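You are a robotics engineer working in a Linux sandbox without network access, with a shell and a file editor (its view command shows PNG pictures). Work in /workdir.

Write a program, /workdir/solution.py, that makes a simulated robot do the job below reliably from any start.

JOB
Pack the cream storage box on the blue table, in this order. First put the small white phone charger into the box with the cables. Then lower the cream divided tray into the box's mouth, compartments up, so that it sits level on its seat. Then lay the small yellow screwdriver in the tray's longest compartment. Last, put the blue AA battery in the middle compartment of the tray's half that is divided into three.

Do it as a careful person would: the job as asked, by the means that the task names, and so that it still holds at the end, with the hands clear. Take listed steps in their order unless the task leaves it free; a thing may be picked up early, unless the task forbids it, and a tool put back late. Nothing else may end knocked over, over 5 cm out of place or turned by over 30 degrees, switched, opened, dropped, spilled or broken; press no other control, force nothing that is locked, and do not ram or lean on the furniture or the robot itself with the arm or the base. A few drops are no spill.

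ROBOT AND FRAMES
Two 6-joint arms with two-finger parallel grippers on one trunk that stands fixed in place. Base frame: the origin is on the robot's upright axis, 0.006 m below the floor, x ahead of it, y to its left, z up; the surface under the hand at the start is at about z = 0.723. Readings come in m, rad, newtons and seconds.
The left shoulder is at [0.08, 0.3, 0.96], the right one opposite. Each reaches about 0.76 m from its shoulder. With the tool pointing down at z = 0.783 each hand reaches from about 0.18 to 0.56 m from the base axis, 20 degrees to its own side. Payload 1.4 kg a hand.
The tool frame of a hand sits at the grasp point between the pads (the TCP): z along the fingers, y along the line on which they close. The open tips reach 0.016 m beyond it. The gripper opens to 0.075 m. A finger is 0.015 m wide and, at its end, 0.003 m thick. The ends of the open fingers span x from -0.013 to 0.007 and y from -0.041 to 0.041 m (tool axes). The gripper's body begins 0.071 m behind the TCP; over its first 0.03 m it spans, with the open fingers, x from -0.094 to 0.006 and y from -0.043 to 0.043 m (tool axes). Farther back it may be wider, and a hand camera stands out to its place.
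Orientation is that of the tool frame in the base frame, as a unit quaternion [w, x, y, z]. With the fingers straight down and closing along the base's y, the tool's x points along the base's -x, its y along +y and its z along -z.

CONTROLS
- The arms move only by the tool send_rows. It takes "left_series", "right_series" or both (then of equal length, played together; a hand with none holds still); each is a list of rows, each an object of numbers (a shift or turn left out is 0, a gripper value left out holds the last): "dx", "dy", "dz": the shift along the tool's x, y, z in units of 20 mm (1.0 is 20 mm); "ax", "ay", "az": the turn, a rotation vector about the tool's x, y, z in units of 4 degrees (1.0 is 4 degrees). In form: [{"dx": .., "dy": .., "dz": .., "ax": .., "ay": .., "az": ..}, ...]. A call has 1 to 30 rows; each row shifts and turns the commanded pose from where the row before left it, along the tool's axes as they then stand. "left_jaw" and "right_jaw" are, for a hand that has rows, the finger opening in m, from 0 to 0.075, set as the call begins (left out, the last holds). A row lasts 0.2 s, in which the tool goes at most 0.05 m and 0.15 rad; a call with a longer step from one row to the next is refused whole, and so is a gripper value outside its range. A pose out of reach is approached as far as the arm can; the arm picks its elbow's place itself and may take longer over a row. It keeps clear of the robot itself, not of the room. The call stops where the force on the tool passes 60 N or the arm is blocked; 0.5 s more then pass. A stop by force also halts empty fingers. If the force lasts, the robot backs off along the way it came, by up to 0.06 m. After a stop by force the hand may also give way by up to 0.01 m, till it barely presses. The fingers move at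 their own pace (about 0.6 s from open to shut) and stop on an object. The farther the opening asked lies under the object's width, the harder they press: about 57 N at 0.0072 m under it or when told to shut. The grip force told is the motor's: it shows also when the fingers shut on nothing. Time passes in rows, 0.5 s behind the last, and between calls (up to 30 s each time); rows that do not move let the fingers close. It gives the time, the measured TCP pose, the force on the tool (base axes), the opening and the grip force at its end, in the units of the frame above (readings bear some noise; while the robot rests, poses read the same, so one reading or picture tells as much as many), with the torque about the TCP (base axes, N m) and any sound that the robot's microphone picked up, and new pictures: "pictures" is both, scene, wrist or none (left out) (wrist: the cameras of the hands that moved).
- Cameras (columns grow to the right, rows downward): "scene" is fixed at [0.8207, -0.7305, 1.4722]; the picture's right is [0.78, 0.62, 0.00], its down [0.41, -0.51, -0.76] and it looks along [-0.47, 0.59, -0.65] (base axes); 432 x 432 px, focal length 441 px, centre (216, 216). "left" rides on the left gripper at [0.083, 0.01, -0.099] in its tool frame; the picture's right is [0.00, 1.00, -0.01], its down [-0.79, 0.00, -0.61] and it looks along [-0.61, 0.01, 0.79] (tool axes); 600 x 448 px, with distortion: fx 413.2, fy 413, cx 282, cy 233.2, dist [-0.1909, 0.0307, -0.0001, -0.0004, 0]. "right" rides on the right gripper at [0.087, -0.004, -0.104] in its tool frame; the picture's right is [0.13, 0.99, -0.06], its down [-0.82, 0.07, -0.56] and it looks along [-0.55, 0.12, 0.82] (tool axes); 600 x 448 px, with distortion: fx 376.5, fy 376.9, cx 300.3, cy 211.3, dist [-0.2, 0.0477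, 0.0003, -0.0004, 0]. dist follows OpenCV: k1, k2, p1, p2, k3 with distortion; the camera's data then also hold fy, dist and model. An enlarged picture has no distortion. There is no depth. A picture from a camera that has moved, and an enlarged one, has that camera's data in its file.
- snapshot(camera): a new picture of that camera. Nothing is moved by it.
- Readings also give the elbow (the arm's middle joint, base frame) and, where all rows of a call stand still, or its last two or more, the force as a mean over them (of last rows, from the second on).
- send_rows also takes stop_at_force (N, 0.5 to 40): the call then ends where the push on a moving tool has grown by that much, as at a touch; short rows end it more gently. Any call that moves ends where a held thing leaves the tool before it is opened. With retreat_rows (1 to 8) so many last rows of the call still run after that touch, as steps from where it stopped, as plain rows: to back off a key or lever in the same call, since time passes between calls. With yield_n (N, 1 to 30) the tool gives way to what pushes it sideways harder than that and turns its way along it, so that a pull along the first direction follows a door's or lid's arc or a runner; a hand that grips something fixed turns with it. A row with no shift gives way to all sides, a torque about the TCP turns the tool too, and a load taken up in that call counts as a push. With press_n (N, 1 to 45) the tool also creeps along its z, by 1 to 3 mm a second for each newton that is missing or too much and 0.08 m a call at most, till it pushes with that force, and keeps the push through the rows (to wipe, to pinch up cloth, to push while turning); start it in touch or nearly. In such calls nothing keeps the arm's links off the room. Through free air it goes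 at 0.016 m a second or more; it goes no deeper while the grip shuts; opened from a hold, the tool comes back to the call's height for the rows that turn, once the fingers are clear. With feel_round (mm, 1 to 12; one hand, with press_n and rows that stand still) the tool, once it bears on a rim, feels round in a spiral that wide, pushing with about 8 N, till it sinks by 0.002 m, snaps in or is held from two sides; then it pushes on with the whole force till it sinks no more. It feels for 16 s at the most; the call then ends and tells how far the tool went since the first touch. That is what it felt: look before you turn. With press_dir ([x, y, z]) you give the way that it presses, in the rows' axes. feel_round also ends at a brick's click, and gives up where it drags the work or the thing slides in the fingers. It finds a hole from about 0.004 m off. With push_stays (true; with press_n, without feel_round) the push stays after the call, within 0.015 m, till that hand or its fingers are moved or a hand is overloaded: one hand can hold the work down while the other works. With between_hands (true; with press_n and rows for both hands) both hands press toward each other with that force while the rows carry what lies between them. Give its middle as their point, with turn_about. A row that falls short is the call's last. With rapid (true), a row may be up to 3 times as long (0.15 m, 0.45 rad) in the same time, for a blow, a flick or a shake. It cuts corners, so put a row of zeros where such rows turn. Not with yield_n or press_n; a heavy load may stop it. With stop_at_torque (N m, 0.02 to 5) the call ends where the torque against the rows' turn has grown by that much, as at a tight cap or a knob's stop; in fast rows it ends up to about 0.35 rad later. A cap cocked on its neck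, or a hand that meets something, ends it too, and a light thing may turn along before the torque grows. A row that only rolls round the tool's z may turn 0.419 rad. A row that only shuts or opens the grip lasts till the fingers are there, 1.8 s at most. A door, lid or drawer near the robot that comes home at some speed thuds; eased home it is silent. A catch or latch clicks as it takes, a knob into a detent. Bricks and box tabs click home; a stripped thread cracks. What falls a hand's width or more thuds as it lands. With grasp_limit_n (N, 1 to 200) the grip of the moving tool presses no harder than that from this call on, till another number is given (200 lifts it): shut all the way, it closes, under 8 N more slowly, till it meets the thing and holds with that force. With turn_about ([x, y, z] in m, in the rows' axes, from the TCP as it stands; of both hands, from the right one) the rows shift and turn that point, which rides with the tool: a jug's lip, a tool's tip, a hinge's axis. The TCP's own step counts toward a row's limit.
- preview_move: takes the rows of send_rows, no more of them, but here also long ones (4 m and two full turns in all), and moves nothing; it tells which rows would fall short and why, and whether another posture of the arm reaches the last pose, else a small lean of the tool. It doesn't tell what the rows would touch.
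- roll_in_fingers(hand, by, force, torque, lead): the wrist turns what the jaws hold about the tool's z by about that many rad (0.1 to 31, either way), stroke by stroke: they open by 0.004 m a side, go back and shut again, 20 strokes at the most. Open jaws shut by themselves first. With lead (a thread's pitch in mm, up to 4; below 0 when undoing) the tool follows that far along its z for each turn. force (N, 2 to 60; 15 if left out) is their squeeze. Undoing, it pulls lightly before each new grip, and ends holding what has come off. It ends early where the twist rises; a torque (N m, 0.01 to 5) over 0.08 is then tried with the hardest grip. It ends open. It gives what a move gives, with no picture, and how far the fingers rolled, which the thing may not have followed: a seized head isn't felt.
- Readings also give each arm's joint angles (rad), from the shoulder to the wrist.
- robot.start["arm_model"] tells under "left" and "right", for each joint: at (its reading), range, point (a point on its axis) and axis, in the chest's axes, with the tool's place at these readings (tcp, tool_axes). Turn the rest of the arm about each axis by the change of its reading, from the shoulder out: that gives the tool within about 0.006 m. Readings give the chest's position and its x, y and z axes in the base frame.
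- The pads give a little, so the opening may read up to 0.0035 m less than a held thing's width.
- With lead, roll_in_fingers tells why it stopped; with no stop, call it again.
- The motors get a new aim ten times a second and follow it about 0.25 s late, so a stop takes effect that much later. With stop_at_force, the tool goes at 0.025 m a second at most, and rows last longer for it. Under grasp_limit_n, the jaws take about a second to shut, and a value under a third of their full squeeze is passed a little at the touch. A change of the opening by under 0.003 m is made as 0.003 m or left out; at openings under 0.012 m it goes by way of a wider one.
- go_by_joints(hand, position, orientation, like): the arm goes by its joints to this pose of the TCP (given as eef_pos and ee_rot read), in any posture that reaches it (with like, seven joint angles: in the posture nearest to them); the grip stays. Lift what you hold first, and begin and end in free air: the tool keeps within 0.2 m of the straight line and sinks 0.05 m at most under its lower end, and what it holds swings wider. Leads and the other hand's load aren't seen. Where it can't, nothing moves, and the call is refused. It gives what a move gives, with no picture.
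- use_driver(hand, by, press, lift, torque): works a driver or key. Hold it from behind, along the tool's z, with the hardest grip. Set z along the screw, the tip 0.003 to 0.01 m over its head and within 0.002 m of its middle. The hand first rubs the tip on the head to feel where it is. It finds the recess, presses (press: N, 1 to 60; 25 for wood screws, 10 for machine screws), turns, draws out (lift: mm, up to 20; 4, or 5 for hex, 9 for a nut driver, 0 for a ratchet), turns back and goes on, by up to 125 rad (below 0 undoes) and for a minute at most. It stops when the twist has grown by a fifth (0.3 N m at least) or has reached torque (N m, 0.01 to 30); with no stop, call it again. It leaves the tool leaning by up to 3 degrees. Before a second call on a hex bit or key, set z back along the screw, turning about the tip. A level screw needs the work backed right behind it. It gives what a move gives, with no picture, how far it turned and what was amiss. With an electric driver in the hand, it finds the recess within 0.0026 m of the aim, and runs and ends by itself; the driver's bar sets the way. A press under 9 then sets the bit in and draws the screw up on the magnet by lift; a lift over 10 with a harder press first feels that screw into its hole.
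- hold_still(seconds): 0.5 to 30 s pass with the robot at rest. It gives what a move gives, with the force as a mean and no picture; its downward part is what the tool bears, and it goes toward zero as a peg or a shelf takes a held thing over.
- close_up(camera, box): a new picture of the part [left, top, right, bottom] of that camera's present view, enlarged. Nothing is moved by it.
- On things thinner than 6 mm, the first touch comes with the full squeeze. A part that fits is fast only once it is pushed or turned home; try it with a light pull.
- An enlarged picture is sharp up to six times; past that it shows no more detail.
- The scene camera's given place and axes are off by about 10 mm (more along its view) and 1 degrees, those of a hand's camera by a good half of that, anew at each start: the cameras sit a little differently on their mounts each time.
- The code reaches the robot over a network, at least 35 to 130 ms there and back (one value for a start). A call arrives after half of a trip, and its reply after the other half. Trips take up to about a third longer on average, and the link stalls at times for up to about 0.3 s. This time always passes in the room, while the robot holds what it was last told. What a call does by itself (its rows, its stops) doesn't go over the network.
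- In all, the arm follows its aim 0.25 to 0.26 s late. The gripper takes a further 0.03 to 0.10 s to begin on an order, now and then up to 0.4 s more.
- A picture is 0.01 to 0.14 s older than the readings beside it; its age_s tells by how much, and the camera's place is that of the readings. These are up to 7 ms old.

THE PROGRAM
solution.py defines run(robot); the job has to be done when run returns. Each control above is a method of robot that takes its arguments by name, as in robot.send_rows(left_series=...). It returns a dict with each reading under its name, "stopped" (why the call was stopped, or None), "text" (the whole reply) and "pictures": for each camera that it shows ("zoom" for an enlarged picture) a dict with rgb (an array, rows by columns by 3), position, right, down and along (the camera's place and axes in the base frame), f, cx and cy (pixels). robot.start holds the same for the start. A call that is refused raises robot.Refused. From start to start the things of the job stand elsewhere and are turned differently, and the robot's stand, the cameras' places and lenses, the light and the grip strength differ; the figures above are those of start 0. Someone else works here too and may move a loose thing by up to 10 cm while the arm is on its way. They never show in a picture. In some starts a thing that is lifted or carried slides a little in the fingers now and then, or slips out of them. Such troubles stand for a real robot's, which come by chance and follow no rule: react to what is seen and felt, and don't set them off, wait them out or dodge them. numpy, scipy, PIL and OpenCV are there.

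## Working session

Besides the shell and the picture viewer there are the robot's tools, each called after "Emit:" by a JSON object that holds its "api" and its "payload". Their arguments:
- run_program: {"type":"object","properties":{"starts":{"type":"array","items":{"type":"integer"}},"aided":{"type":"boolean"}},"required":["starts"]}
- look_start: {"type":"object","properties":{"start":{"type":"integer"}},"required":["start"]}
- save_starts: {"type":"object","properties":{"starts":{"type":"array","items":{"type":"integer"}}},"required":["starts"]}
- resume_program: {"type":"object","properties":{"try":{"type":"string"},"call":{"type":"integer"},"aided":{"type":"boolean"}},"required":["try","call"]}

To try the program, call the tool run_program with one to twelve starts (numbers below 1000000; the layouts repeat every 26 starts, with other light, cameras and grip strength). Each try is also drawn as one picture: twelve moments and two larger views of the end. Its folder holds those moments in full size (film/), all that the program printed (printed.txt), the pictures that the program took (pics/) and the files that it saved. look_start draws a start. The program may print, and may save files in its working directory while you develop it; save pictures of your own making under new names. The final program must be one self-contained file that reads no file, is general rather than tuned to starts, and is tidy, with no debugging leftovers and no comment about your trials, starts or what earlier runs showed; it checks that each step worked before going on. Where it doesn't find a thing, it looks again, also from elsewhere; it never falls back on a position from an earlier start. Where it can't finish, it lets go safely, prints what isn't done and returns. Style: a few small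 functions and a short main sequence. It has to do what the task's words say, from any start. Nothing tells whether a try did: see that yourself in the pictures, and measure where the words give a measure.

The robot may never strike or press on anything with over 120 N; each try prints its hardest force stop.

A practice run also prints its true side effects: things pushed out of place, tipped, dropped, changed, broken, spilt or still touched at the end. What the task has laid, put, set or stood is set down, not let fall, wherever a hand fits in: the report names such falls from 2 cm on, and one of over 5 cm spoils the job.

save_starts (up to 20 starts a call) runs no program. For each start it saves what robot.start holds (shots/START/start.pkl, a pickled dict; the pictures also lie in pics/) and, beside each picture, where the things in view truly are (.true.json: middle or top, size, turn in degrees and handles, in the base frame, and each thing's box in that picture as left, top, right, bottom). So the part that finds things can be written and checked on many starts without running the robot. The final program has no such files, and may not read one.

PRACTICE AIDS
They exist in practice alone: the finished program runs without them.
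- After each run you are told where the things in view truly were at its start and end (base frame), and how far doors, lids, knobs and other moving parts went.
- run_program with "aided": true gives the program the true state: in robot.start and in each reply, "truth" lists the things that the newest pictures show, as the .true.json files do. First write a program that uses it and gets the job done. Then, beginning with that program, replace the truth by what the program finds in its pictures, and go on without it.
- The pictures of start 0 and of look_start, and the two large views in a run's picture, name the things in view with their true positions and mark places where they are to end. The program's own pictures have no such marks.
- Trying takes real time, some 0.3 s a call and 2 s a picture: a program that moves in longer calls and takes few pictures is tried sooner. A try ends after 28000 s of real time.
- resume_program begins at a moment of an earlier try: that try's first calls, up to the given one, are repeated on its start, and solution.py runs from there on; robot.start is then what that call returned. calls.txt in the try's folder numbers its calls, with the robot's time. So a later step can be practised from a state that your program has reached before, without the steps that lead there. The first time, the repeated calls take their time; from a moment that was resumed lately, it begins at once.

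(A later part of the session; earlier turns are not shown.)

View /workdir/v/a.png

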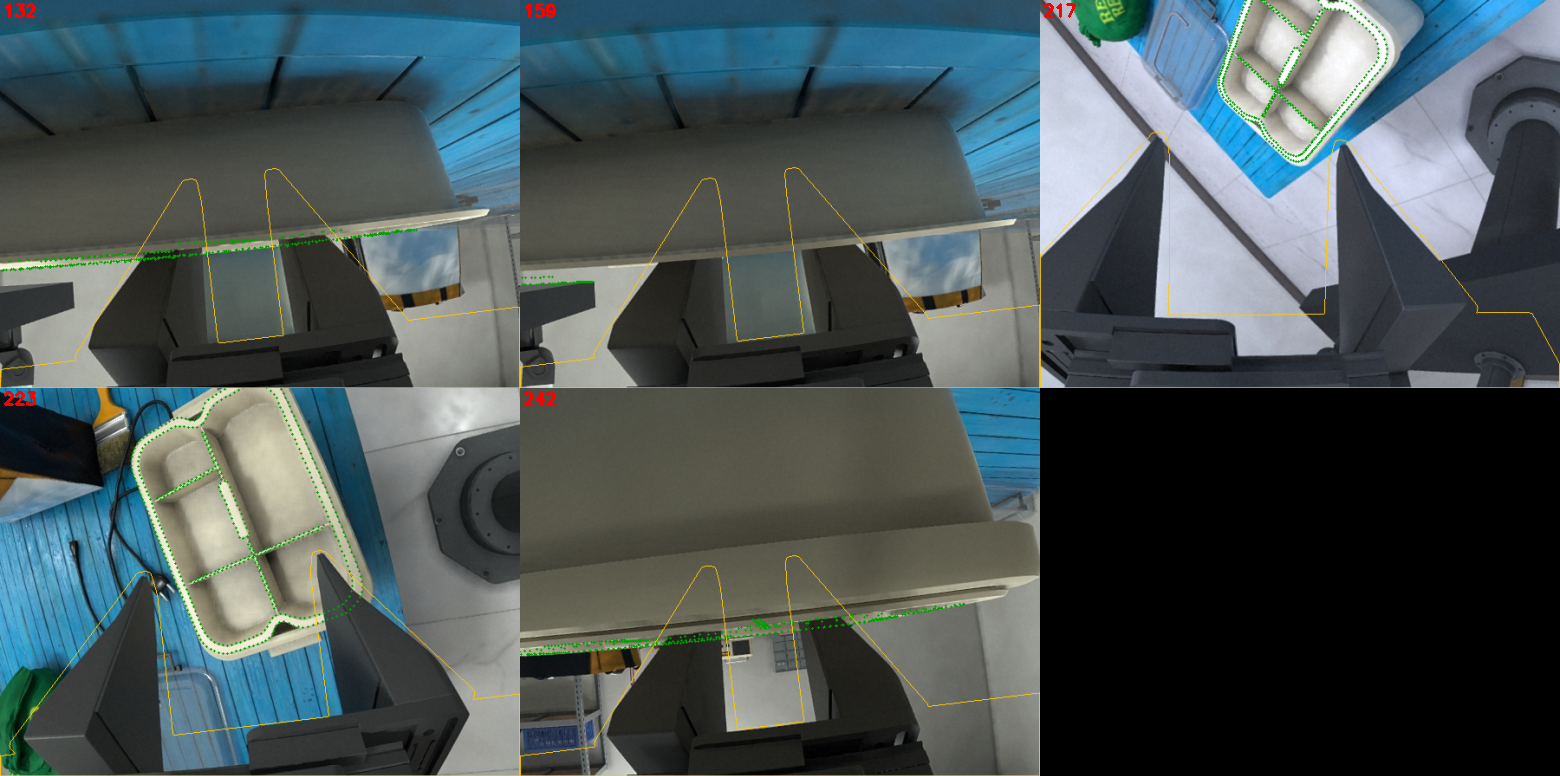

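```bash
cd /workdir; ls; wc -l parts/*
```

```text
build.py
dev.py
ed.py
fin.py
lv.py
mont.py
parts
pics
runs
shots
sm.py
solution.py
start0
t1.py
t10.py
t11.py
t12.py
t13.py
t14.py
t15.py
t16.py
t17.py
t18.py
t19.py
t2.py
t20.py
t21.py
t3.py
t4.py
t5.py
t6.py
t7.py
t8.py
t9.py
tab.py
v
  118 parts/p1_base.py
   45 parts/p2_kin.py
   71 parts/p3_view.py
  104 parts/p4_model.py
  115 parts/p4b_things.py
   86 parts/p5_room.py
  191 parts/p6_arm.py
  134 parts/p7_look.py
  360 parts/p8_job.py
   73 parts/x_collect.py
   16 parts/x_exp.py
   23 parts/x_rec.py
 1336 total
```

```bash
cd /workdir; cat parts/p6_arm.py parts/p7_look.py
```

```text
# ---------------------------------------------------------------- arms

WIDE_OPEN, HOVER = 0.075, 0.06
MOST_LEAD = np.array([0.009, 0.009, 0.018, 0.05, 0.05, 0.05])
SHORT_ROW = re.compile(r"out of reach.*?rows? (\d+)(?:.*?short by ([\d.]+) m and ([\d.]+) rad)?")


class Arm:
    """One arm. Its poses are where the tool truly is: the motors' reading turned by the bend that its camera shows."""

    def __init__(self, robot, name, room):
        self.robot, self.name, self.room = robot, name, room
        self.root = np.r_[robot.start["arm_model"][name]["point"][0][:2], robot.start["chest position"][2]]
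        self.bend, self.squint, self.mount, self.tilts = np.zeros(3), np.zeros(3), np.zeros(3), []
        self.other, self.view, self.correction, self.bound_for = None, None, None, []
        self.load, self.grip, self.taken_at = NOTHING, None, None
        self.lost_at, self.retakes = [], 0
        self.backdrops = [View(robot.start["pictures"][name]).rgb.max(-1)]
        self.read(robot.start)
        self.command, self.jaw = self.reading, WIDE_OPEN

    def read(self, reply):
        rotation = Rotation.from_quat(np.roll(reply[self.name + "_ee_rot"], -1)).as_matrix()
        self.reading = pose(reply[self.name + "_eef_pos"], rotation)
        self.opening, self.push = reply[self.name + "_opening"], reply[self.name + "_force"][2]

    def swing(self, tool):
        return turn("z", joints_for(self.root, tool)[..., 0])

    def bent(self, tool, sense=1):
        swing = self.swing(tool)
        return pose(tool[..., :3, 3], (swing @ twist(np.r_[0, 0, 0, sense * self.bend]) @ inv(swing) @ tool)[..., :3, :3])

    @property
    def at(self):
        return self.bent(self.reading)

    @property
    def aim(self):
        return self.bent(self.command)

    @property
    def load_at(self):
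        return self.at @ inv(self.grip)

    @property
    def pressing(self):
        """Over 1 where the hand is held up by more than the joints' friction can explain."""
        return max((self.at - self.aim)[2, 3] / 0.015, self.push / 8)

    def joints(self, tool):
        return joints_for(self.root, self.bent(tool, -1))

    def level_by(self, frame):
        """Refines the arm's bend and the camera's squint from the frame just seen of something that is level."""
        effect = np.c_[self.swing(self.at)[:2, :3], self.at[:2, :3]]
        self.tilts.append(np.c_[effect, effect @ np.r_[self.bend, self.squint] + np.cross(frame[:3, 2], UP)[:2]])
        rows = np.vstack(self.tilts + [np.diag([0.1] * 3 + [0.4] * 3 + [0])])
        self.bend, self.squint = np.linalg.lstsq(rows[:, :6], rows[:, 6], rcond=None)[0].reshape(2, 3)
        note("level", np.degrees(self.bend), np.degrees(self.squint), self.mount * 1000)  #D

    def limbs(self, tool):
        """Centres of large balls that cover the forearm, the wrist and the hand."""
        places = chain_for(self.root, within_limits(self.joints(tool)))[1]
        return np.concatenate([places, apply(tool, ROUGH_HAND)], -2)

    def crowding(self, tool, opening, load, margin, headroom):
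        """A cost of having the fingers or their load within margin of anything, or within headroom of the table."""
        reached, places = chain_for(self.root, within_limits(self.joints(tool)))
        tool, fine = self.bent(reached), np.r_[fingers(opening), load]
        points = np.concatenate([apply(tool, np.r_[fine, HAND][:, :3]), places], -2)
        radii = np.r_[fine[:, 3], HAND[:, 3] + 0.006, [LIMB_RADIUS] * 3]
        others = self.other.limbs(np.array([self.other.at] + self.other.bound_for)).reshape(-1, 3)
        between = norm(self.limbs(tool)[..., None, :] - others, axis=-1).min(-1) - 2 * LIMB_RADIUS
        lacks = (shortfall(self.room.distance(points) - radii, margin), shortfall(between, 0.04),
                 shortfall(points[..., 2] - radii - self.room.table, headroom))
        return sum((lack ** 2).sum(-1) for lack in lacks) / 0.003 ** 2

    def effort(self, tool, opening, load=NOTHING):
        """A cost of coming down to a pose."""
        heights = np.arange(HOVER, max(self.room.box[2, 3] - tool[..., 2, 3].min(), HOVER) + 0.01, 0.035)
        way = np.array([tool, raised(tool, 0.03)] + [self.room.above(tool, height) for height in heights])
        return [1, 0, 0.1] @ strain(self.joints(way[:3])) + self.crowding(way, opening, load, 0.007, 0).max(0)

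    def follow(self, route, pace):
        """Goes along a chain of poses, as far as the joints allow, at most pace metres a row."""
        joints = np.r_[[joints_for(self.root, self.command)], within_limits(self.joints(route))]
        steps = steps_between(chain_for(self.root, joints)[0])
        run = np.r_[0, np.cumsum(np.maximum(norm(steps[:, :3], axis=1), norm(steps[:, 3:], axis=1) / 3) + 1e-9)]
        share = np.linspace(0, 1, int(1.5 * run[-1] / pace) + 2)
        marks = share ** 2 * (3 - 2 * share) * run[-1]
        poses = chain_for(self.root, np.column_stack([np.interp(marks, run, angles) for angles in joints.T]))[0]
        for first in range(0, len(poses) - 1, 30):
            self.send(poses[first:first + 31])

    def send(self, poses, **options):
        rows = [dict(zip(("dx", "dy", "dz", "ax", "ay", "az"), step.tolist()))
                for step in steps_between(poses) / np.repeat([0.02, np.radians(4)], 3)]
        reply = self.robot.send_rows(**{self.name + "_series": rows, self.name + "_jaw": self.jaw}, **options)
        self.read(reply)
        self.command = self.reading if reply["stopped"] else poses[-1]
        short = SHORT_ROW.search(reply["text"])
        if short and not reply["stopped"]:
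            row, *lack = map(float, short.groups(default=1))
            self.command = toward(poses[int(row)], self.reading, lack)
        note("move", self.name, len(rows), self.at, self.aim, self.opening, reply)  #D
        if len(self.load) and self.opening < 0.0005:
            self.load, self.lost_at, self.retakes = NOTHING, [self.load_at[:2, 3]], 4
            raise Setback("it slipped out of the fingers")
        if reply["stopped"] or short:
            raise Setback(f"the {self.name} arm did not get there: {reply['stopped'] or 'out of reach'}")
        return reply

    def move(self, target, pace=0.02):
        self.follow(line(self.aim, target), pace)

    def steer(self, target):
        """Moves so that the tool itself gets to the target, though it trails its command."""
        lead = np.clip(np.r_[(self.aim - self.at)[:3, 3], rotvec(inv(self.at) @ self.aim)], -MOST_LEAD, MOST_LEAD)
        self.move(shifted(target, lead[:3]) @ twist(np.r_[0, 0, 0, lead[3:]]), 0.014)

    def travel(self, target):
        """Goes up, across and down, as high as it takes to pass everything."""
        self.correction, self.bound_for = None, []
        if all(apart(self.aim, target) < [0.025, 0.2]):
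            return self.move(target)
        joints = np.linspace(self.joints(self.aim), within_limits(self.joints(target)), 16)
        across = self.bent(chain_for(self.root, joints)[0])
        levels = np.arange(0.65, 1.25, 0.015)
        routes = raised(across, shortfall(across[:, 2, 3], levels[:, None]))
        costs = self.crowding(routes, self.opening, self.load, 0.03, 0.05) + 0.02 * strain(self.joints(routes))
        route = routes[(costs.max(1) + 30 * levels).argmin()]
        self.follow(np.r_[line(self.aim, route[0]), route, line(route[-1], target)], 0.035 if len(self.load) else 0.045)

    def lower(self, target, before, beyond):
        """Feels its way down from before above the target to beyond below it; tells whether it was held up."""
        self.steer(raised(target, min(before, (self.at - target)[2, 3])))
        light_touch = self.aim
        for _ in range(25):
            height = (self.at - target)[2, 3]
            if height < 0.002 - beyond:
                return False
            self.steer(raised(target, max(height - 0.006, -beyond)))
            stuck = (self.at - target)[2, 3] > height - 0.0015
            light_touch = light_touch if stuck else raised(self.aim, -0.002)
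            if self.pressing > (1 if stuck else 1.4):
                self.move(light_touch)
                return True
        raise Setback(f"the {self.name} hand does not get down")

    def set_jaw(self, opening):
        self.jaw = float(opening)
        self.send(np.array([self.command] * 5))

    def grasp(self, grip, balls, widths):
        """Shuts the fingers on a thing that is made of balls; grip is the tool's pose in the thing's frame."""
        self.set_jaw(0)
        if not widths[0] < self.opening < widths[1]:
            raise Setback("the fingers missed it")
        self.load, self.grip, self.taken_at = held(balls, grip), grip, self.at
        self.lost_at, self.retakes = [], 0

    def let_go(self):
        self.load = NOTHING
        if not self.jaw:
            self.set_jaw(max(self.opening + 0.011, 0.02))
        self.move(self.room.above(self.at, HOVER))
        self.jaw = WIDE_OPEN

    def look(self):
        """A picture from the hand's camera, with both arms and the load marked as unusable."""
        reply = self.send(np.array([self.command] * 2), pictures="wrist")
        view = self.view = View(reply["pictures"][self.name])
        if len(self.backdrops) < 4 and self.opening > WIDE_OPEN - 0.001:
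            self.backdrops.append(view.rgb.max(-1))
            error, misfit = mount_error(view, self.reading, self.opening, cv2.blur(np.max(self.backdrops, 0), (3, 3)))
            if misfit < 8 and norm(error) < 0.025:
                self.mount = error
        squint = pose(FINGERTIP * UP) @ twist(np.r_[0, 0, 0, self.squint]) @ pose(-FINGERTIP * UP)
        view.frame = self.at @ squint @ pose(self.mount) @ inv(self.reading) @ view.frame
        for outer in np.split(fingers(self.opening), 2):
            view.hide(self.at, np.r_[outer, outer * [1, 0, 1, 1] + [0, np.sign(outer[0, 1]) * self.opening / 2, 0, 0]])
        view.hide(self.at, FINGER_RAIL)
        view.hide(self.at, self.load)
        if self.correction is not None:
            view.frame = self.correction @ view.frame
        view.hide(self.other.at, np.r_[fingers(self.other.opening), HAND])
        note("look", self.name, view, self.at, self.mount, self.bend, reply.get("truth"))  #D
        return view


# ---------------------------------------------------------------- looking for things

CAMERA, SIGHT = np.array([0.085, 0, -0.1]), np.array([-0.45, 0, 0.893])
SLANTS = [(0.15, 0, -1), (0.6, 0.4, -1), (0.6, -0.4, -1)]
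TABLE_SPOTS = [(0.45, -0.33), (0.66, -0.33), (0.33, -0.17), (0.37, -0.52)]
BOX_SPOTS, TRAY_SPOTS = [(0.5, -0.07), (0.5, -0.25), (0.5, 0.1)], [(0.5, 0.3), (0.4, 0.45), (0.6, 0.2), (0.4, 0.15)]
HALF_TURN, YAWS = turn("z", np.pi), np.radians(np.arange(0, 360, 6))


def look_at(arm, point, distance, slant=SLANTS[0], headings=(-2.2, 2.2)):
    """Takes the hand's camera to where it sees a point from about that distance and direction."""
    def tool_for(heading, lean, side, reach):
        return tool_pose(point, heading, lean, side) @ pose(-CAMERA - np.multiply.outer(reach, SIGHT))

    def cost(*values):
        tool = tool_for(*values)
        astray = norm(tool[..., :3, :3] @ SIGHT - slant / norm(slant), axis=-1)
        detour = norm(arm.joints(tool) - arm.joints(arm.aim), axis=-1)
        return (strain(arm.joints(tool)) + arm.crowding(tool, arm.opening, arm.load, 0.035, 0.07)
                + (astray / 0.35) ** 2 + ((values[3] - distance) / 0.04) ** 2 + 0.3 * detour ** 2)

    arm.travel(tool_for(*best_of(cost, [headings[0], -0.6, -0.8, 0.22], [headings[1], 1.0, 0.8, 0.6], 1200)[0]))
    return arm.look()


def guesses_in(view, model, planes, extent, yaws):
    """The most promising guesses (frame, scale) in some planes, each given with a scale."""
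    found = [guess for plane, scale in planes for guess in search_edges(view, model, plane, extent, scale, yaws)]
    return [guess[1:] for guess in sorted(found, key=lambda guess: -guess[0])[:10]]


def best_fit(view, model, guesses):
    """Of the fits that start from guesses (frame, scale), the one that explains most edges, with its scale."""
    def best(starts):
        fits = [fit_edges(view, model, frame, scale) + (scale,) for frame, scale in starts]
        return max(fits, key=lambda fit: (fit[1] - 0.45) * fit[2])

    rough, _, _, scale = best((frame @ flip, scale) for frame, scale in guesses for flip in (np.eye(4), HALF_TURN))
    nudges = [pose(0.008 * way) for way in np.r_[np.eye(3), -np.eye(3), [np.zeros(3)]]]
    return best((rough @ flip @ nudge, scale) for nudge in nudges for flip in (np.eye(4), HALF_TURN))


def sight(view, model, guess, scale):
    """The frame of the box or tray near a guess, or None if the picture does not show it well."""
    rises, tilts = (-0.02, 0, 0.02), [(0, 0), (0.18, 0), (-0.18, 0), (0, 0.18), (0, -0.18)]
    near = [(guess @ twist([0, 0, rise, *tilt, 0]), scale) for rise in rises for tilt in tilts]
    far = [(pose(guess[:3, 3] + rise * UP), scale) for rise in rises]
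    frame, match, seen, _ = best_fit(view, model, [(guess, scale)] + guesses_in(view, model, far, 0.15, YAWS)
                                     + guesses_in(view, model, near, 0.05, np.radians([-8, -4, 0, 4, 8])))
    if model is BOX_EDGES and apart(guess, frame)[1] > np.pi / 2:
        frame = frame @ HALF_TURN
    note("sight", "box" if model is BOX_EDGES else "tray", frame, match, seen, scale, guess, len(model))  #D
    return frame if match > 0.7 and seen > 0.25 else None


def locate(arm, model, guesses, from_here=True):
    """Finds the box or tray again near one of the guesses, looking from several sides if need be."""
    views = ((look_at(arm, guess[:3, 3], 0.33 + 0.04 * k, slant), guess)
             for k, slant in enumerate(SLANTS) for guess in guesses)
    for view, guess in itertools.chain([(arm.look(), guesses[0])] if from_here else [], views):
        frame = sight(view, model, guess, arm.room.scale)
        if frame is not None:
            return frame
    raise Setback(f"the {'box' if model is BOX_EDGES else 'tray'} is not in sight")


def discover(arm, model, height, spots):
    """Finds the box or tray and its scale. Its rim is level, which also tells how the arm is bent."""
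    for slant, spot in itertools.product(SLANTS, spots):
        point, scales = np.r_[spot, height], []
        for distance, side in ((0.42, -1), (0.34, -1), (0.34, 1), (0.38, -1), (0.38, 1)):
            view = look_at(arm, point, distance, slant, sorted([0.9 * side, 2.2 * side]))
            planes = [(pose(np.r_[point[:2], height * scale]), scale) for scale in np.arange(SMALLEST, LARGEST, 0.02)]
            frame, match, seen, tried = best_fit(view, model, guesses_in(view, model, planes, 0.22, YAWS))
            note("sight", "box" if model is BOX_EDGES else "tray", frame, match, seen, tried, pose(point))  #D
            if match < 0.75 or tilt_of(frame) > 0.2:
                break
            point = frame[:3, 3]
            if seen > 0.55:
                arm.level_by(frame)
                scales.append(view.eye[2] / (height + apply(inv(frame), view.eye)[2] / tried))
                point = view.eye + (point - view.eye) * scales[-1] / tried
            if len(scales) == 3:
                return pose(point) @ turn("z", yaw_of(frame)), np.mean(scales[1:])
    raise Setback(f"the {'box' if model is BOX_EDGES else 'tray'} is not in sight")


def within(frame, point, half_x, half_y):
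    return bool((np.abs(apply(inv(frame), point)[:2]) < [half_x, half_y]).all())


def spot_thing(view, room, thing, centre, worst):
    """The frame of a small thing that the picture shows on the table round a centre, or where it belongs, or None."""
    s, last = room.scale, room.places.get(thing, np.full((4, 4), np.nan))
    on_table = find_thing(view, thing, np.r_[centre[:2], room.table], 0.3, yaw_of(last), True)
    found = [(misfit - 0.7 * within(last, frame[:3, 3], 0.03, 0.03), frame) for misfit, frame in on_table
             if not within(room.box, frame[:3, 3], 0.11 * s, 0.075 * s)]
    if thing in room.places:
        floor = room.box[:3, 3] + (CABLES if thing is CHARGER else FLANGE + TRAY_FLOOR) * s * UP
        found += [(misfit - 3, frame) for misfit, frame in find_thing(view, thing, floor, 0.16, yaw_of(last), False)
                  if within(room.box, frame[:3, 3], 0.11 * s, 0.08 * s)]
    note("thing", thing.name, sorted(found, key=lambda candidate: candidate[0])[:3])  #D
    return min(found + [(worst, None)], key=lambda candidate: candidate[0])[1]


def seek(arm, thing, from_here=False):
    """Finds a small thing: where it was last, else anywhere on this arm's side of the table, or in the box."""
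    room = arm.room
    spots = [room.places[thing][:3, 3]] if thing in room.places else []
    spots += [np.r_[spot, room.table] for spot in arm.lost_at + TABLE_SPOTS] + [room.box[:3, 3]]
    views = ((look_at(arm, spot, 0.33, slant), spot, worst) for slant, worst in zip(SLANTS, (2.9, 3.5)) for spot in spots)
    for view, spot, worst in itertools.chain([(arm.look(), spots[0], 2.9)] if from_here else [], views):
        frames = {each: spot_thing(view, room, each, spot, worst)
                  for each in (CHARGER, SCREWDRIVER, BATTERY) if each is thing or each not in room.places}
        room.places.update({each: frame for each, frame in frames.items() if frame is not None})
        if frames[thing] is not None:
            return frames[thing]
    raise Setback(f"the {thing.name} is not in sight")


def approach(arm, frame, plan, find, height=HOVER):
    """Hovers over the pose planned for a thing, until a fresh look shows that the thing has stayed put."""
    target = plan(frame)
    arm.travel(arm.room.above(target, height))
    for _ in range(5):
        seen = find(frame)
        moved = apart(frame, seen)
        target, frame = plan(seen) if any(moved > [0.025, 0.25]) else seen @ inv(frame) @ target, seen
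        arm.travel(arm.room.above(target, height))
        if all(moved < [0.012, 0.12]):
            return target, frame
    raise Setback("it does not stay in one place")
```

```bash
cd /workdir; cat -n parts/p8_job.py
```

```text
     1	
     2	
     3	# ---------------------------------------------------------------- handling the small things
     4	
     5	HOLLOWS = [(0.025, 0.02), (-0.025, -0.02), (0.025, -0.02), (-0.025, 0.02), (0, 0)]
     6	LONG_COMPARTMENT, MIDDLE_COMPARTMENT = (0.033, -0.039, 0.078, 0.04), (0.008, 0.039, 0.049, 0.04)
     7	
     8	
     9	def jaw_for(room, thing, frame):
    10	    """The fingers come down well apart on the table, less so between walls."""
    11	    return thing.width + (0.026 if room.on_table(frame) else 0.014)
    12	
    13	
    14	def plan_pick(arm, thing, grip, frame):
    15	    """The best tool pose for taking a thing with this grip, fingertips on the floor, and its cost."""
    16	    most_roll = np.arcsin((thing.height - 0.004) / (thing.width + 0.01))
    17	    roll, skew = np.mgrid[-most_roll:most_roll:15j, -0.7:0.7:11j].reshape(2, -1)
    18	    tools, jaw = frame @ turn("z", skew) @ turn("x", roll) @ grip, jaw_for(arm.room, thing, frame)
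    19	    tools = raised(tools, frame[2, 3] - thing.height / 2 - lowest(tools, fingers(jaw)))
    20	    costs = arm.effort(tools, jaw) + (roll / 0.25) ** 2 + (roll / 0.2) ** 4 + (skew / 0.2) ** 2
    21	    return tools[costs.argmin()], costs.min()
    22	
    23	
    24	def plan_place(arm, thing, grip, spot, leeway):
    25	    """The best tool pose for laying a thing down within leeway of a spot on a floor, and its cost."""
    26	    load = held(thing.balls, grip)
    27	
    28	    def tool_for(x, y, rise, yaw, pitch, roll):
    29	        lying = spot @ pose(vector(x, y, 0)) @ turn("z", yaw) @ turn("y", pitch) @ turn("x", roll)
    30	        tool = lying @ pose([-thing.middle, 0, 0]) @ grip
    31	        return raised(tool, spot[2, 3] + rise - lowest(tool, np.r_[fingers(thing.width), load]))
    32	
    33	    def cost(x, y, rise, yaw, pitch, roll):
    34	        return (arm.effort(tool_for(x, y, rise, yaw, pitch, roll), thing.width + 0.01, load)
    35	                + (x ** 2 + y ** 2 + 4 * rise ** 2) * 4 / leeway ** 2 + (pitch / 0.12) ** 2 + (roll / 0.4) ** 2)
    36	
    37	    values, least = best_of(cost, [-leeway, -leeway, 0, -3.6, -0.35, -0.8], [leeway, leeway, leeway * 0.7, 3.6, 0.35, 0.8], 1500)
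    38	    note("place", thing.name, values, least)  #D
    39	    return tool_for(*values), least
    40	
    41	
    42	def plan_grasp(arm, thing, frame, spot, leeway):
    43	    """The tool pose for taking a thing so that it can also be laid down at the spot."""
    44	    grips = [tool_pose([0, 0, 0], heading, lean) @ pose([0, 0, thing.height / 2 - FINGERTIP])
    45	             for heading in (0, np.pi) for lean in np.radians([-12, 0, 12, 25, 38])]
    46	    options = sorted(((grip,) + plan_pick(arm, thing, grip, frame) for grip in grips), key=lambda option: option[2])
    47	    best, least = None, 150
    48	    for grip, tool, cost in options:
    49	        cost += 12 * (1 + grip[2, 2])
    50	        if cost < least:
    51	            cost += plan_place(arm, thing, grip, spot, leeway)[1]
    52	        if cost < least:
    53	            best, least = tool, cost
    54	    note("grasp", thing.name, best, least)  #D
    55	    if best is None:
    56	        arm.room.berth = max(arm.room.berth - 0.005, -0.004)
    57	        raise Setback(f"the {thing.name} is out of reach")
    58	    return best
    59	
    60	
    61	def grip_on(arm, thing, frame, floor, on_table):
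    62	    """The grip that the fingers will have on a thing, now that they stand on its floor."""
    63	    place = arm.view.on_level(arm.view.project(frame[:3, 3]), floor + thing.height / 2)
    64	    if apply(arm.at, CAMERA)[2] > floor + 0.05:
    65	        found = find_thing(arm.look(), thing, np.r_[place[:2], floor], 0.08, yaw_of(frame), on_table)
    66	        note("thing", thing.name, found[:3])  #D
    67	        place = next((seen[:3, 3] for misfit, seen in found if misfit < 4), place)
    68	    grip = inv(pose(place, frame[:3, :3])) @ arm.at
    69	    grip = turn("z", -wrap(yaw_of(grip @ turn("z", np.pi / 2)) + np.pi / 2, np.pi)) @ grip
    70	    along, across, _ = apply(grip, [0, 0, FINGERTIP - thing.height / 2])
    71	    note("between", along, across)  #D
    72	    if abs(along) > 0.3 * thing.length or abs(across) > 0.013:
    73	        raise Setback(f"the {thing.name} is not between the fingers")
    74	    return shifted(grip, [0, -across, 0])
    75	
    76	
    77	def pick_up(arm, thing, frame, spot, leeway):
    78	    """Sets the fingertips down on both sides of a thing, checks that it is between them, and lifts it."""
    79	    room, arm.jaw = arm.room, jaw_for(arm.room, thing, frame)
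    80	    target, frame = approach(arm, frame, lambda seen: plan_grasp(arm, thing, seen, spot, leeway),
    81	                             lambda _: seek(arm, thing, from_here=True))
    82	    arm.lower(target, 0.028, 0.02)
    83	    floor, on_table = lowest(arm.at, fingers(arm.jaw)), room.on_table(frame)
    84	    note("touch", floor, room.table)  #D
    85	    if floor > frame[2, 3] - thing.height / 2 + 0.017:
    86	        room.berth += 0.006
    87	        raise Setback("the hand landed on something")
    88	    room.table = floor if on_table else room.table
    89	    grip = grip_on(arm, thing, frame, floor, on_table)
    90	    arm.jaw = thing.width + 0.005
    91	    arm.move(raised(arm.aim, (thing.width - arm.opening) / 2 * abs(arm.at[2, 1])), 0.004)
    92	    arm.grasp(grip, thing.balls, (0.55 * thing.width, 1.3 * thing.width))
    93	    arm.move(room.above(arm.at, HOVER))
    94	
    95	
    96	def wants_retaking(arm):
    97	    """What has slipped out and fallen into its place is taken up again to be set down, a few tries at most."""
    98	    arm.retakes -= 1
    99	    return arm.retakes >= 0
   100	
   101	
   102	def charger_top(arm):
   103	    """How far the held charger reaches above the underside of the seated tray."""
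   104	    heights = apply(inv(arm.room.box) @ arm.at, arm.load[:, :3])[:, 2] + arm.load[:, 3]
   105	    return heights.max() - (FLANGE - TRAY_HEIGHT) * arm.room.scale
   106	
   107	
   108	def feel_for_hollow(arm, cables):
   109	    """Lowers the held charger here and there among the cables, until it rests well under the tray's seat."""
   110	    def rests_at(target):
   111	        arm.move(raised(arm.at, shortfall(arm.at[2, 3], target[2, 3] + 0.08)))
   112	        arm.travel(raised(target, 0.08))
   113	        touched = arm.lower(target, 0.04, 0.035)
   114	        note("probe", target, touched, charger_top(arm))  #D
   115	        return charger_top(arm) if touched else 0
   116	
   117	    plans = [plan_place(arm, CHARGER, arm.grip, cables @ pose([x, y, 0]), 0.03) for x, y in HOLLOWS]
   118	    targets, tops = [target for target, cost in plans if cost < min(cost for _, cost in plans) + 8], []
   119	    for target in targets:
   120	        tops.append(rests_at(target))
   121	        if tops[-1] < -0.012:
   122	            return
   123	    rests_at(targets[np.argmin(tops)])
   124	
   125	
   126	def stow_charger(arm):
   127	    """Tells whether the charger lies in the box; if it does not, lays it there."""
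   128	    room = arm.room
   129	    cables = pose(CABLES * room.scale * UP)
   130	
   131	    def find_box(guess):
   132	        room.box = levelled(locate(arm, BOX_EDGES, [guess]))
   133	        return room.box
   134	
   135	    def plan(box):
   136	        return plan_place(arm, CHARGER, arm.grip, box @ cables, 0.03)[0]
   137	
   138	    if not len(arm.load):
   139	        frame = seek(arm, CHARGER)
   140	        if not room.on_table(frame) and not wants_retaking(arm):
   141	            return True
   142	        pick_up(arm, CHARGER, frame, room.box @ cables, 0.04)
   143	    approach(arm, room.box, plan, find_box, 0.13)
   144	    feel_for_hollow(arm, room.box @ cables)
   145	    room.places[CHARGER] = arm.load_at
   146	    arm.let_go()
   147	    return False
   148	
   149	
   150	def set_down(arm, target, floor):
   151	    """Lowers the load to a floor; a leaning hand that a wall holds up edges forward, off the wall."""
   152	    for forward in (0, 0.009, 0.018):
   153	        arm.lower(shifted(target, forward * target[:3, 2] * [1, 1, 0]), 0.04, 0.016)
   154	        note("down", lowest(arm.at, arm.load) - floor)  #D
   155	        if lowest(arm.at, arm.load) < floor + 0.012:
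   156	            break
   157	
   158	
   159	def lay_in_tray(arm, thing, compartment):
   160	    """Tells whether the thing lies in its compartment; if it does not, lays it there."""
   161	    room, s = arm.room, arm.room.scale
   162	    x, y, half_x, half_y = np.multiply(compartment, s)
   163	    floor = pose([x, y, TRAY_FLOOR * s])
   164	
   165	    def find_tray(guess):
   166	        room.tray = levelled(locate(arm, SEATED_EDGES, [guess]))
   167	        room.box = raised(room.tray, -FLANGE * s)
   168	        return room.tray
   169	
   170	    def plan(tray):
   171	        return plan_place(arm, thing, arm.grip, tray @ floor, 0.02)[0]
   172	
   173	    if not len(arm.load):
   174	        frame = seek(arm, thing)
   175	        if within(room.tray @ floor, frame[:3, 3], half_x, half_y) and not wants_retaking(arm):
   176	            return True
   177	        pick_up(arm, thing, frame, room.tray @ floor, 0.02)
   178	    target, tray = approach(arm, room.tray, plan, find_tray, 0.085)
   179	    set_down(arm, target, (tray @ floor)[2, 3])
   180	    room.places[thing] = arm.load_at
   181	    arm.let_go()
   182	    return False
   183	
   184	
   185	# ---------------------------------------------------------------- handling the tray
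   186	
   187	WALL_SPREAD = 0.034
   188	TRAY_HULL = np.r_[TRAY_RIM[::4, :3], TRAY_RIM[::4, :3] * 0.86 - TRAY_HEIGHT * UP]
   189	WATCH_SLANTS = [(0.35, 0.55, -0.75), (0.1, 0.65, -0.75), (0.5, 0.35, -0.75)]
   190	
   191	
   192	def seats(room):
   193	    return room.box @ pose([0, 0, FLANGE * room.scale]) @ np.array([np.eye(4), HALF_TURN])
   194	
   195	
   196	def plan_tray_grasp(arm, tray):
   197	    """The tool pose for taking the tray by its handle or an inner wall so that it can also be seated."""
   198	    s = arm.room.scale
   199	    walls = [(0.01, 0, 0), (-0.07, 0, 0), (0.078, 0, 0),
   200	             (CROSS_WALL, 0.04, np.pi / 2), (CROSS_WALL, -0.04, np.pi / 2), (HALF_WALL, 0.04, np.pi / 2)]
   201	    grips = np.array([pose([x * s, y * s, TRAY_FLOOR * s + 0.022]) @ turn("z", way) @ tool_pose([along, 0, 0], heading, lean)
   202	                      for x, y, way in walls for along in np.linspace(-0.014, 0.014, 5) for heading in (0, np.pi)
   203	                      for lean in np.radians(np.arange(-15, 46, 5))])
   204	    reserve = 0.04 * (arm.room.box[:3, 3] - arm.root) + HOVER * UP
   205	    seating = np.min([arm.effort(seat @ grips, WALL_SPREAD) + 0.2 * strain(arm.joints(shifted(seat @ grips, reserve)))
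   206	                      for seat in seats(arm.room)], axis=0)
   207	    across = inv(grips)[:, 1, 3]
   208	    imbalance = (norm(grips[:, :2, 3], axis=1) ** 2 - 0.6 * across ** 2) / 0.025 ** 2
   209	    costs = arm.effort(tray @ grips, WALL_SPREAD) + seating + imbalance + 12 * (1 + grips[:, 2, 2])
   210	    costs += sum(5 * (norm(grips - failed, axis=(1, 2)) < 0.005) for failed in arm.room.failed_grips)
   211	    note("grasp", "tray", grips[costs.argmin()], costs.min())  #D
   212	    return tray @ grips[costs.argmin()]
   213	
   214	
   215	def take_tray(arm):
   216	    room = arm.room
   217	
   218	    def find_tray(*guesses):
   219	        room.tray = locate(arm, TRAY_EDGES, guesses, from_here=len(guesses) == 1)
   220	        return levelled(room.tray) if tilt_of(room.tray) < 0.06 else room.tray
   221	
   222	    fallen = [pose(np.r_[spot, room.table + TRAY_HEIGHT]) for spot in arm.lost_at + TRAY_SPOTS]
   223	    target, tray = approach(arm, find_tray(room.tray, *fallen, room.box), functools.partial(plan_tray_grasp, arm), find_tray)
   224	    arm.jaw = WALL_SPREAD
   225	    if arm.lower(target, 0.04, 0) and (arm.at - target)[2, 3] > 0.008:
   226	        room.failed_grips.append(inv(tray) @ target)
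   227	        raise Setback("the fingers landed on the tray")
   228	    seen = sight(arm.look(), TRAY_EDGES, tray, room.scale)
   229	    if seen is not None and any(apart(tray, seen) > [0.012, 0.2]):
   230	        raise Setback("the tray has moved")
   231	    arm.grasp(inv(tray) @ arm.at, vector(*TRAY_HULL.T * room.scale, 0.03), (0.0005, 0.014))
   232	
   233	
   234	def watch_box(watcher):
   235	    """Takes a hand to a place from which to watch the box, and makes its pictures from there true to the box."""
   236	    room = watcher.room
   237	    look_at(watcher, room.box[:3, 3] + 0.06 * UP, 0.38, WATCH_SLANTS[room.setbacks % len(WATCH_SLANTS)])
   238	    seen = locate(watcher, BOX_EDGES, [room.box])
   239	    room.box = raised(levelled(seen), room.table + BOX_HEIGHT * room.scale - seen[2, 3])
   240	    watcher.correction = room.box @ inv(seen)
   241	
   242	
   243	def offsets(tray, goal):
   244	    """How far each point of the tray's hull is from where the goal frame has it."""
   245	    return np.abs(apply(inv(goal) @ tray, TRAY_HULL) - TRAY_HULL)
   246	
   247	
   248	def line_up(arm, goal, wanted):
   249	    """Steers the held tray toward a goal until it is seen as near as wanted; tells how near it was last."""
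   250	    astray = np.inf
   251	    for _ in range(4):
   252	        arm.steer(goal @ arm.grip)
   253	        tray = sight(arm.other.look(), TRAY_EDGES, arm.load_at, arm.room.scale)
   254	        if tray is None:
   255	            break
   256	        arm.grip, astray = inv(tray) @ arm.at, (offsets(tray, goal) * [1, 1, 0.5]).max()
   257	        seat = raised(goal, seats(arm.room)[0, 2, 3] - goal[2, 3])  #D
   258	        note("lined", goal[2, 3] - seat[2, 3], inv(seat) @ tray, astray)  #D
   259	        if astray < wanted or arm.pressing > 1:
   260	            break
   261	    return astray
   262	
   263	
   264	def is_seated(arm):
   265	    """Whether the watching hand sees the tray level on the box's rim, once this arm is out of the way."""
   266	    room, seat = arm.room, seats(arm.room)[0]
   267	    park(arm)
   268	    tray = sight(arm.other.look(), TRAY_WALLS, room.tray, room.scale)
   269	    if tray is None:
   270	        return False
   271	    room.tray = tray
   272	    gaps = (apply(inv(seat) @ tray, TRAY_HULL) - TRAY_HULL)[:, 2]  #D
   273	    note("seated", inv(seat) @ tray, gaps.min(), gaps.max())  #D
   274	    return offsets(tray, seat)[:, 2].max() < 0.006
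   275	
   276	
   277	def seat_tray(arm):
   278	    """Tells whether the tray is on its seat; if it is not, lowers it there while the other hand's camera watches."""
   279	    room, watcher = arm.room, arm.other
   280	    if not len(arm.load):
   281	        if watcher.correction is not None and is_seated(arm) and not wants_retaking(arm):
   282	            return True
   283	        park(watcher)
   284	        take_tray(arm)
   285	    if within(room.box, arm.load_at[:3, 3], 0.15, 0.12):
   286	        park(arm)
   287	    flip = arm.effort(seats(room) @ arm.grip, WALL_SPREAD).argmin()
   288	    arm.bound_for = [raised(seats(room)[flip] @ arm.grip, height) for height in (0, 0.11)]
   289	    watch_box(watcher)
   290	    seat = seats(room)[flip]
   291	    arm.travel(raised(seat @ arm.grip, 0.11))
   292	    for height, wanted in ((0.1, 0.04), (0.075, 0.015), (0.058, 0.005), (0.046, 0.003)):
   293	        if line_up(arm, raised(seat, height), wanted) > 5 * wanted:
   294	            raise Setback("the tray does not line up with the box")
   295	    line_up(arm, raised(seat, 0.018), 0.005)
   296	    if offsets(arm.load_at, seat).max() > 0.03:
   297	        raise Setback("the tray is caught on the rim")
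   298	    arm.lower(seat @ arm.grip, 0.015, 0.015)
   299	    room.tray = seat
   300	    arm.let_go()
   301	    return False
   302	
   303	
   304	# ---------------------------------------------------------------- the job
   305	
   306	def park(arm):
   307	    side = np.sign(arm.root[1])
   308	    arm.travel(tool_pose([0.27, 0.42 * side, 1.08], 0.35 * side, 0.27))
   309	
   310	
   311	def survey(left, right):
   312	    room = left.room
   313	    box, box_scale = discover(right, BOX_EDGES, TABLE_HEIGHT + BOX_HEIGHT, BOX_SPOTS)
   314	    room.box, room.scale, room.table = box, box_scale, TABLE_HEIGHT * box_scale
   315	    room.tray, _ = discover(left, TRAY_EDGES, TABLE_HEIGHT + TRAY_HEIGHT, TRAY_SPOTS)
   316	    park(left)
   317	    note("survey", room.box, room.tray, room.scale, _)  #D
   318	    return True
   319	
   320	
   321	def retire(arm):
   322	    """Puts back whatever the hand still holds, and takes the hand away."""
   323	    if len(arm.load):
   324	        arm.travel(arm.room.above(arm.taken_at, HOVER))
   325	        arm.lower(arm.taken_at, 0.03, 0.01)
   326	        arm.let_go()
   327	    park(arm)
   328	    return True
   329	
   330	
   331	def persist(step, arms):
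   332	    """Repeats a step, a few times at most, until it reports that it is done."""
   333	    for _ in range(9):
   334	        try:
   335	            for arm in arms:
   336	                if not len(arm.load) and arm.jaw < WIDE_OPEN:
   337	                    arm.let_go()
   338	            if step():
   339	                return True
   340	        except Setback as setback:
   341	            arms[0].room.setbacks += 1
   342	            print("Setback:", setback)
   343	            note("setback", str(setback))  #D
   344	    return False
   345	
   346	
   347	def run(robot):
   348	    room = Room()
   349	    left, right = Arm(robot, "left", room), Arm(robot, "right", room)
   350	    left.other, right.other = right, left
   351	    steps = [("find the box and the tray", lambda: survey(left, right)),
   352	             ("put the charger into the box", lambda: stow_charger(right)),
   353	             ("seat the tray", lambda: seat_tray(left)),
   354	             ("lay the screwdriver in the tray", lambda: lay_in_tray(right, SCREWDRIVER, LONG_COMPARTMENT)),
   355	             ("put the battery in the tray", lambda: lay_in_tray(right, BATTERY, MIDDLE_COMPARTMENT))]
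   356	    while steps and persist(steps[0][1], (left, right)):
   357	        steps.pop(0)
   358	    for arm in (left, right):
   359	        persist(lambda: retire(arm), [arm])
   360	    print("Not done: " + "; ".join(name for name, _ in steps) if steps else "The box is packed.")
```

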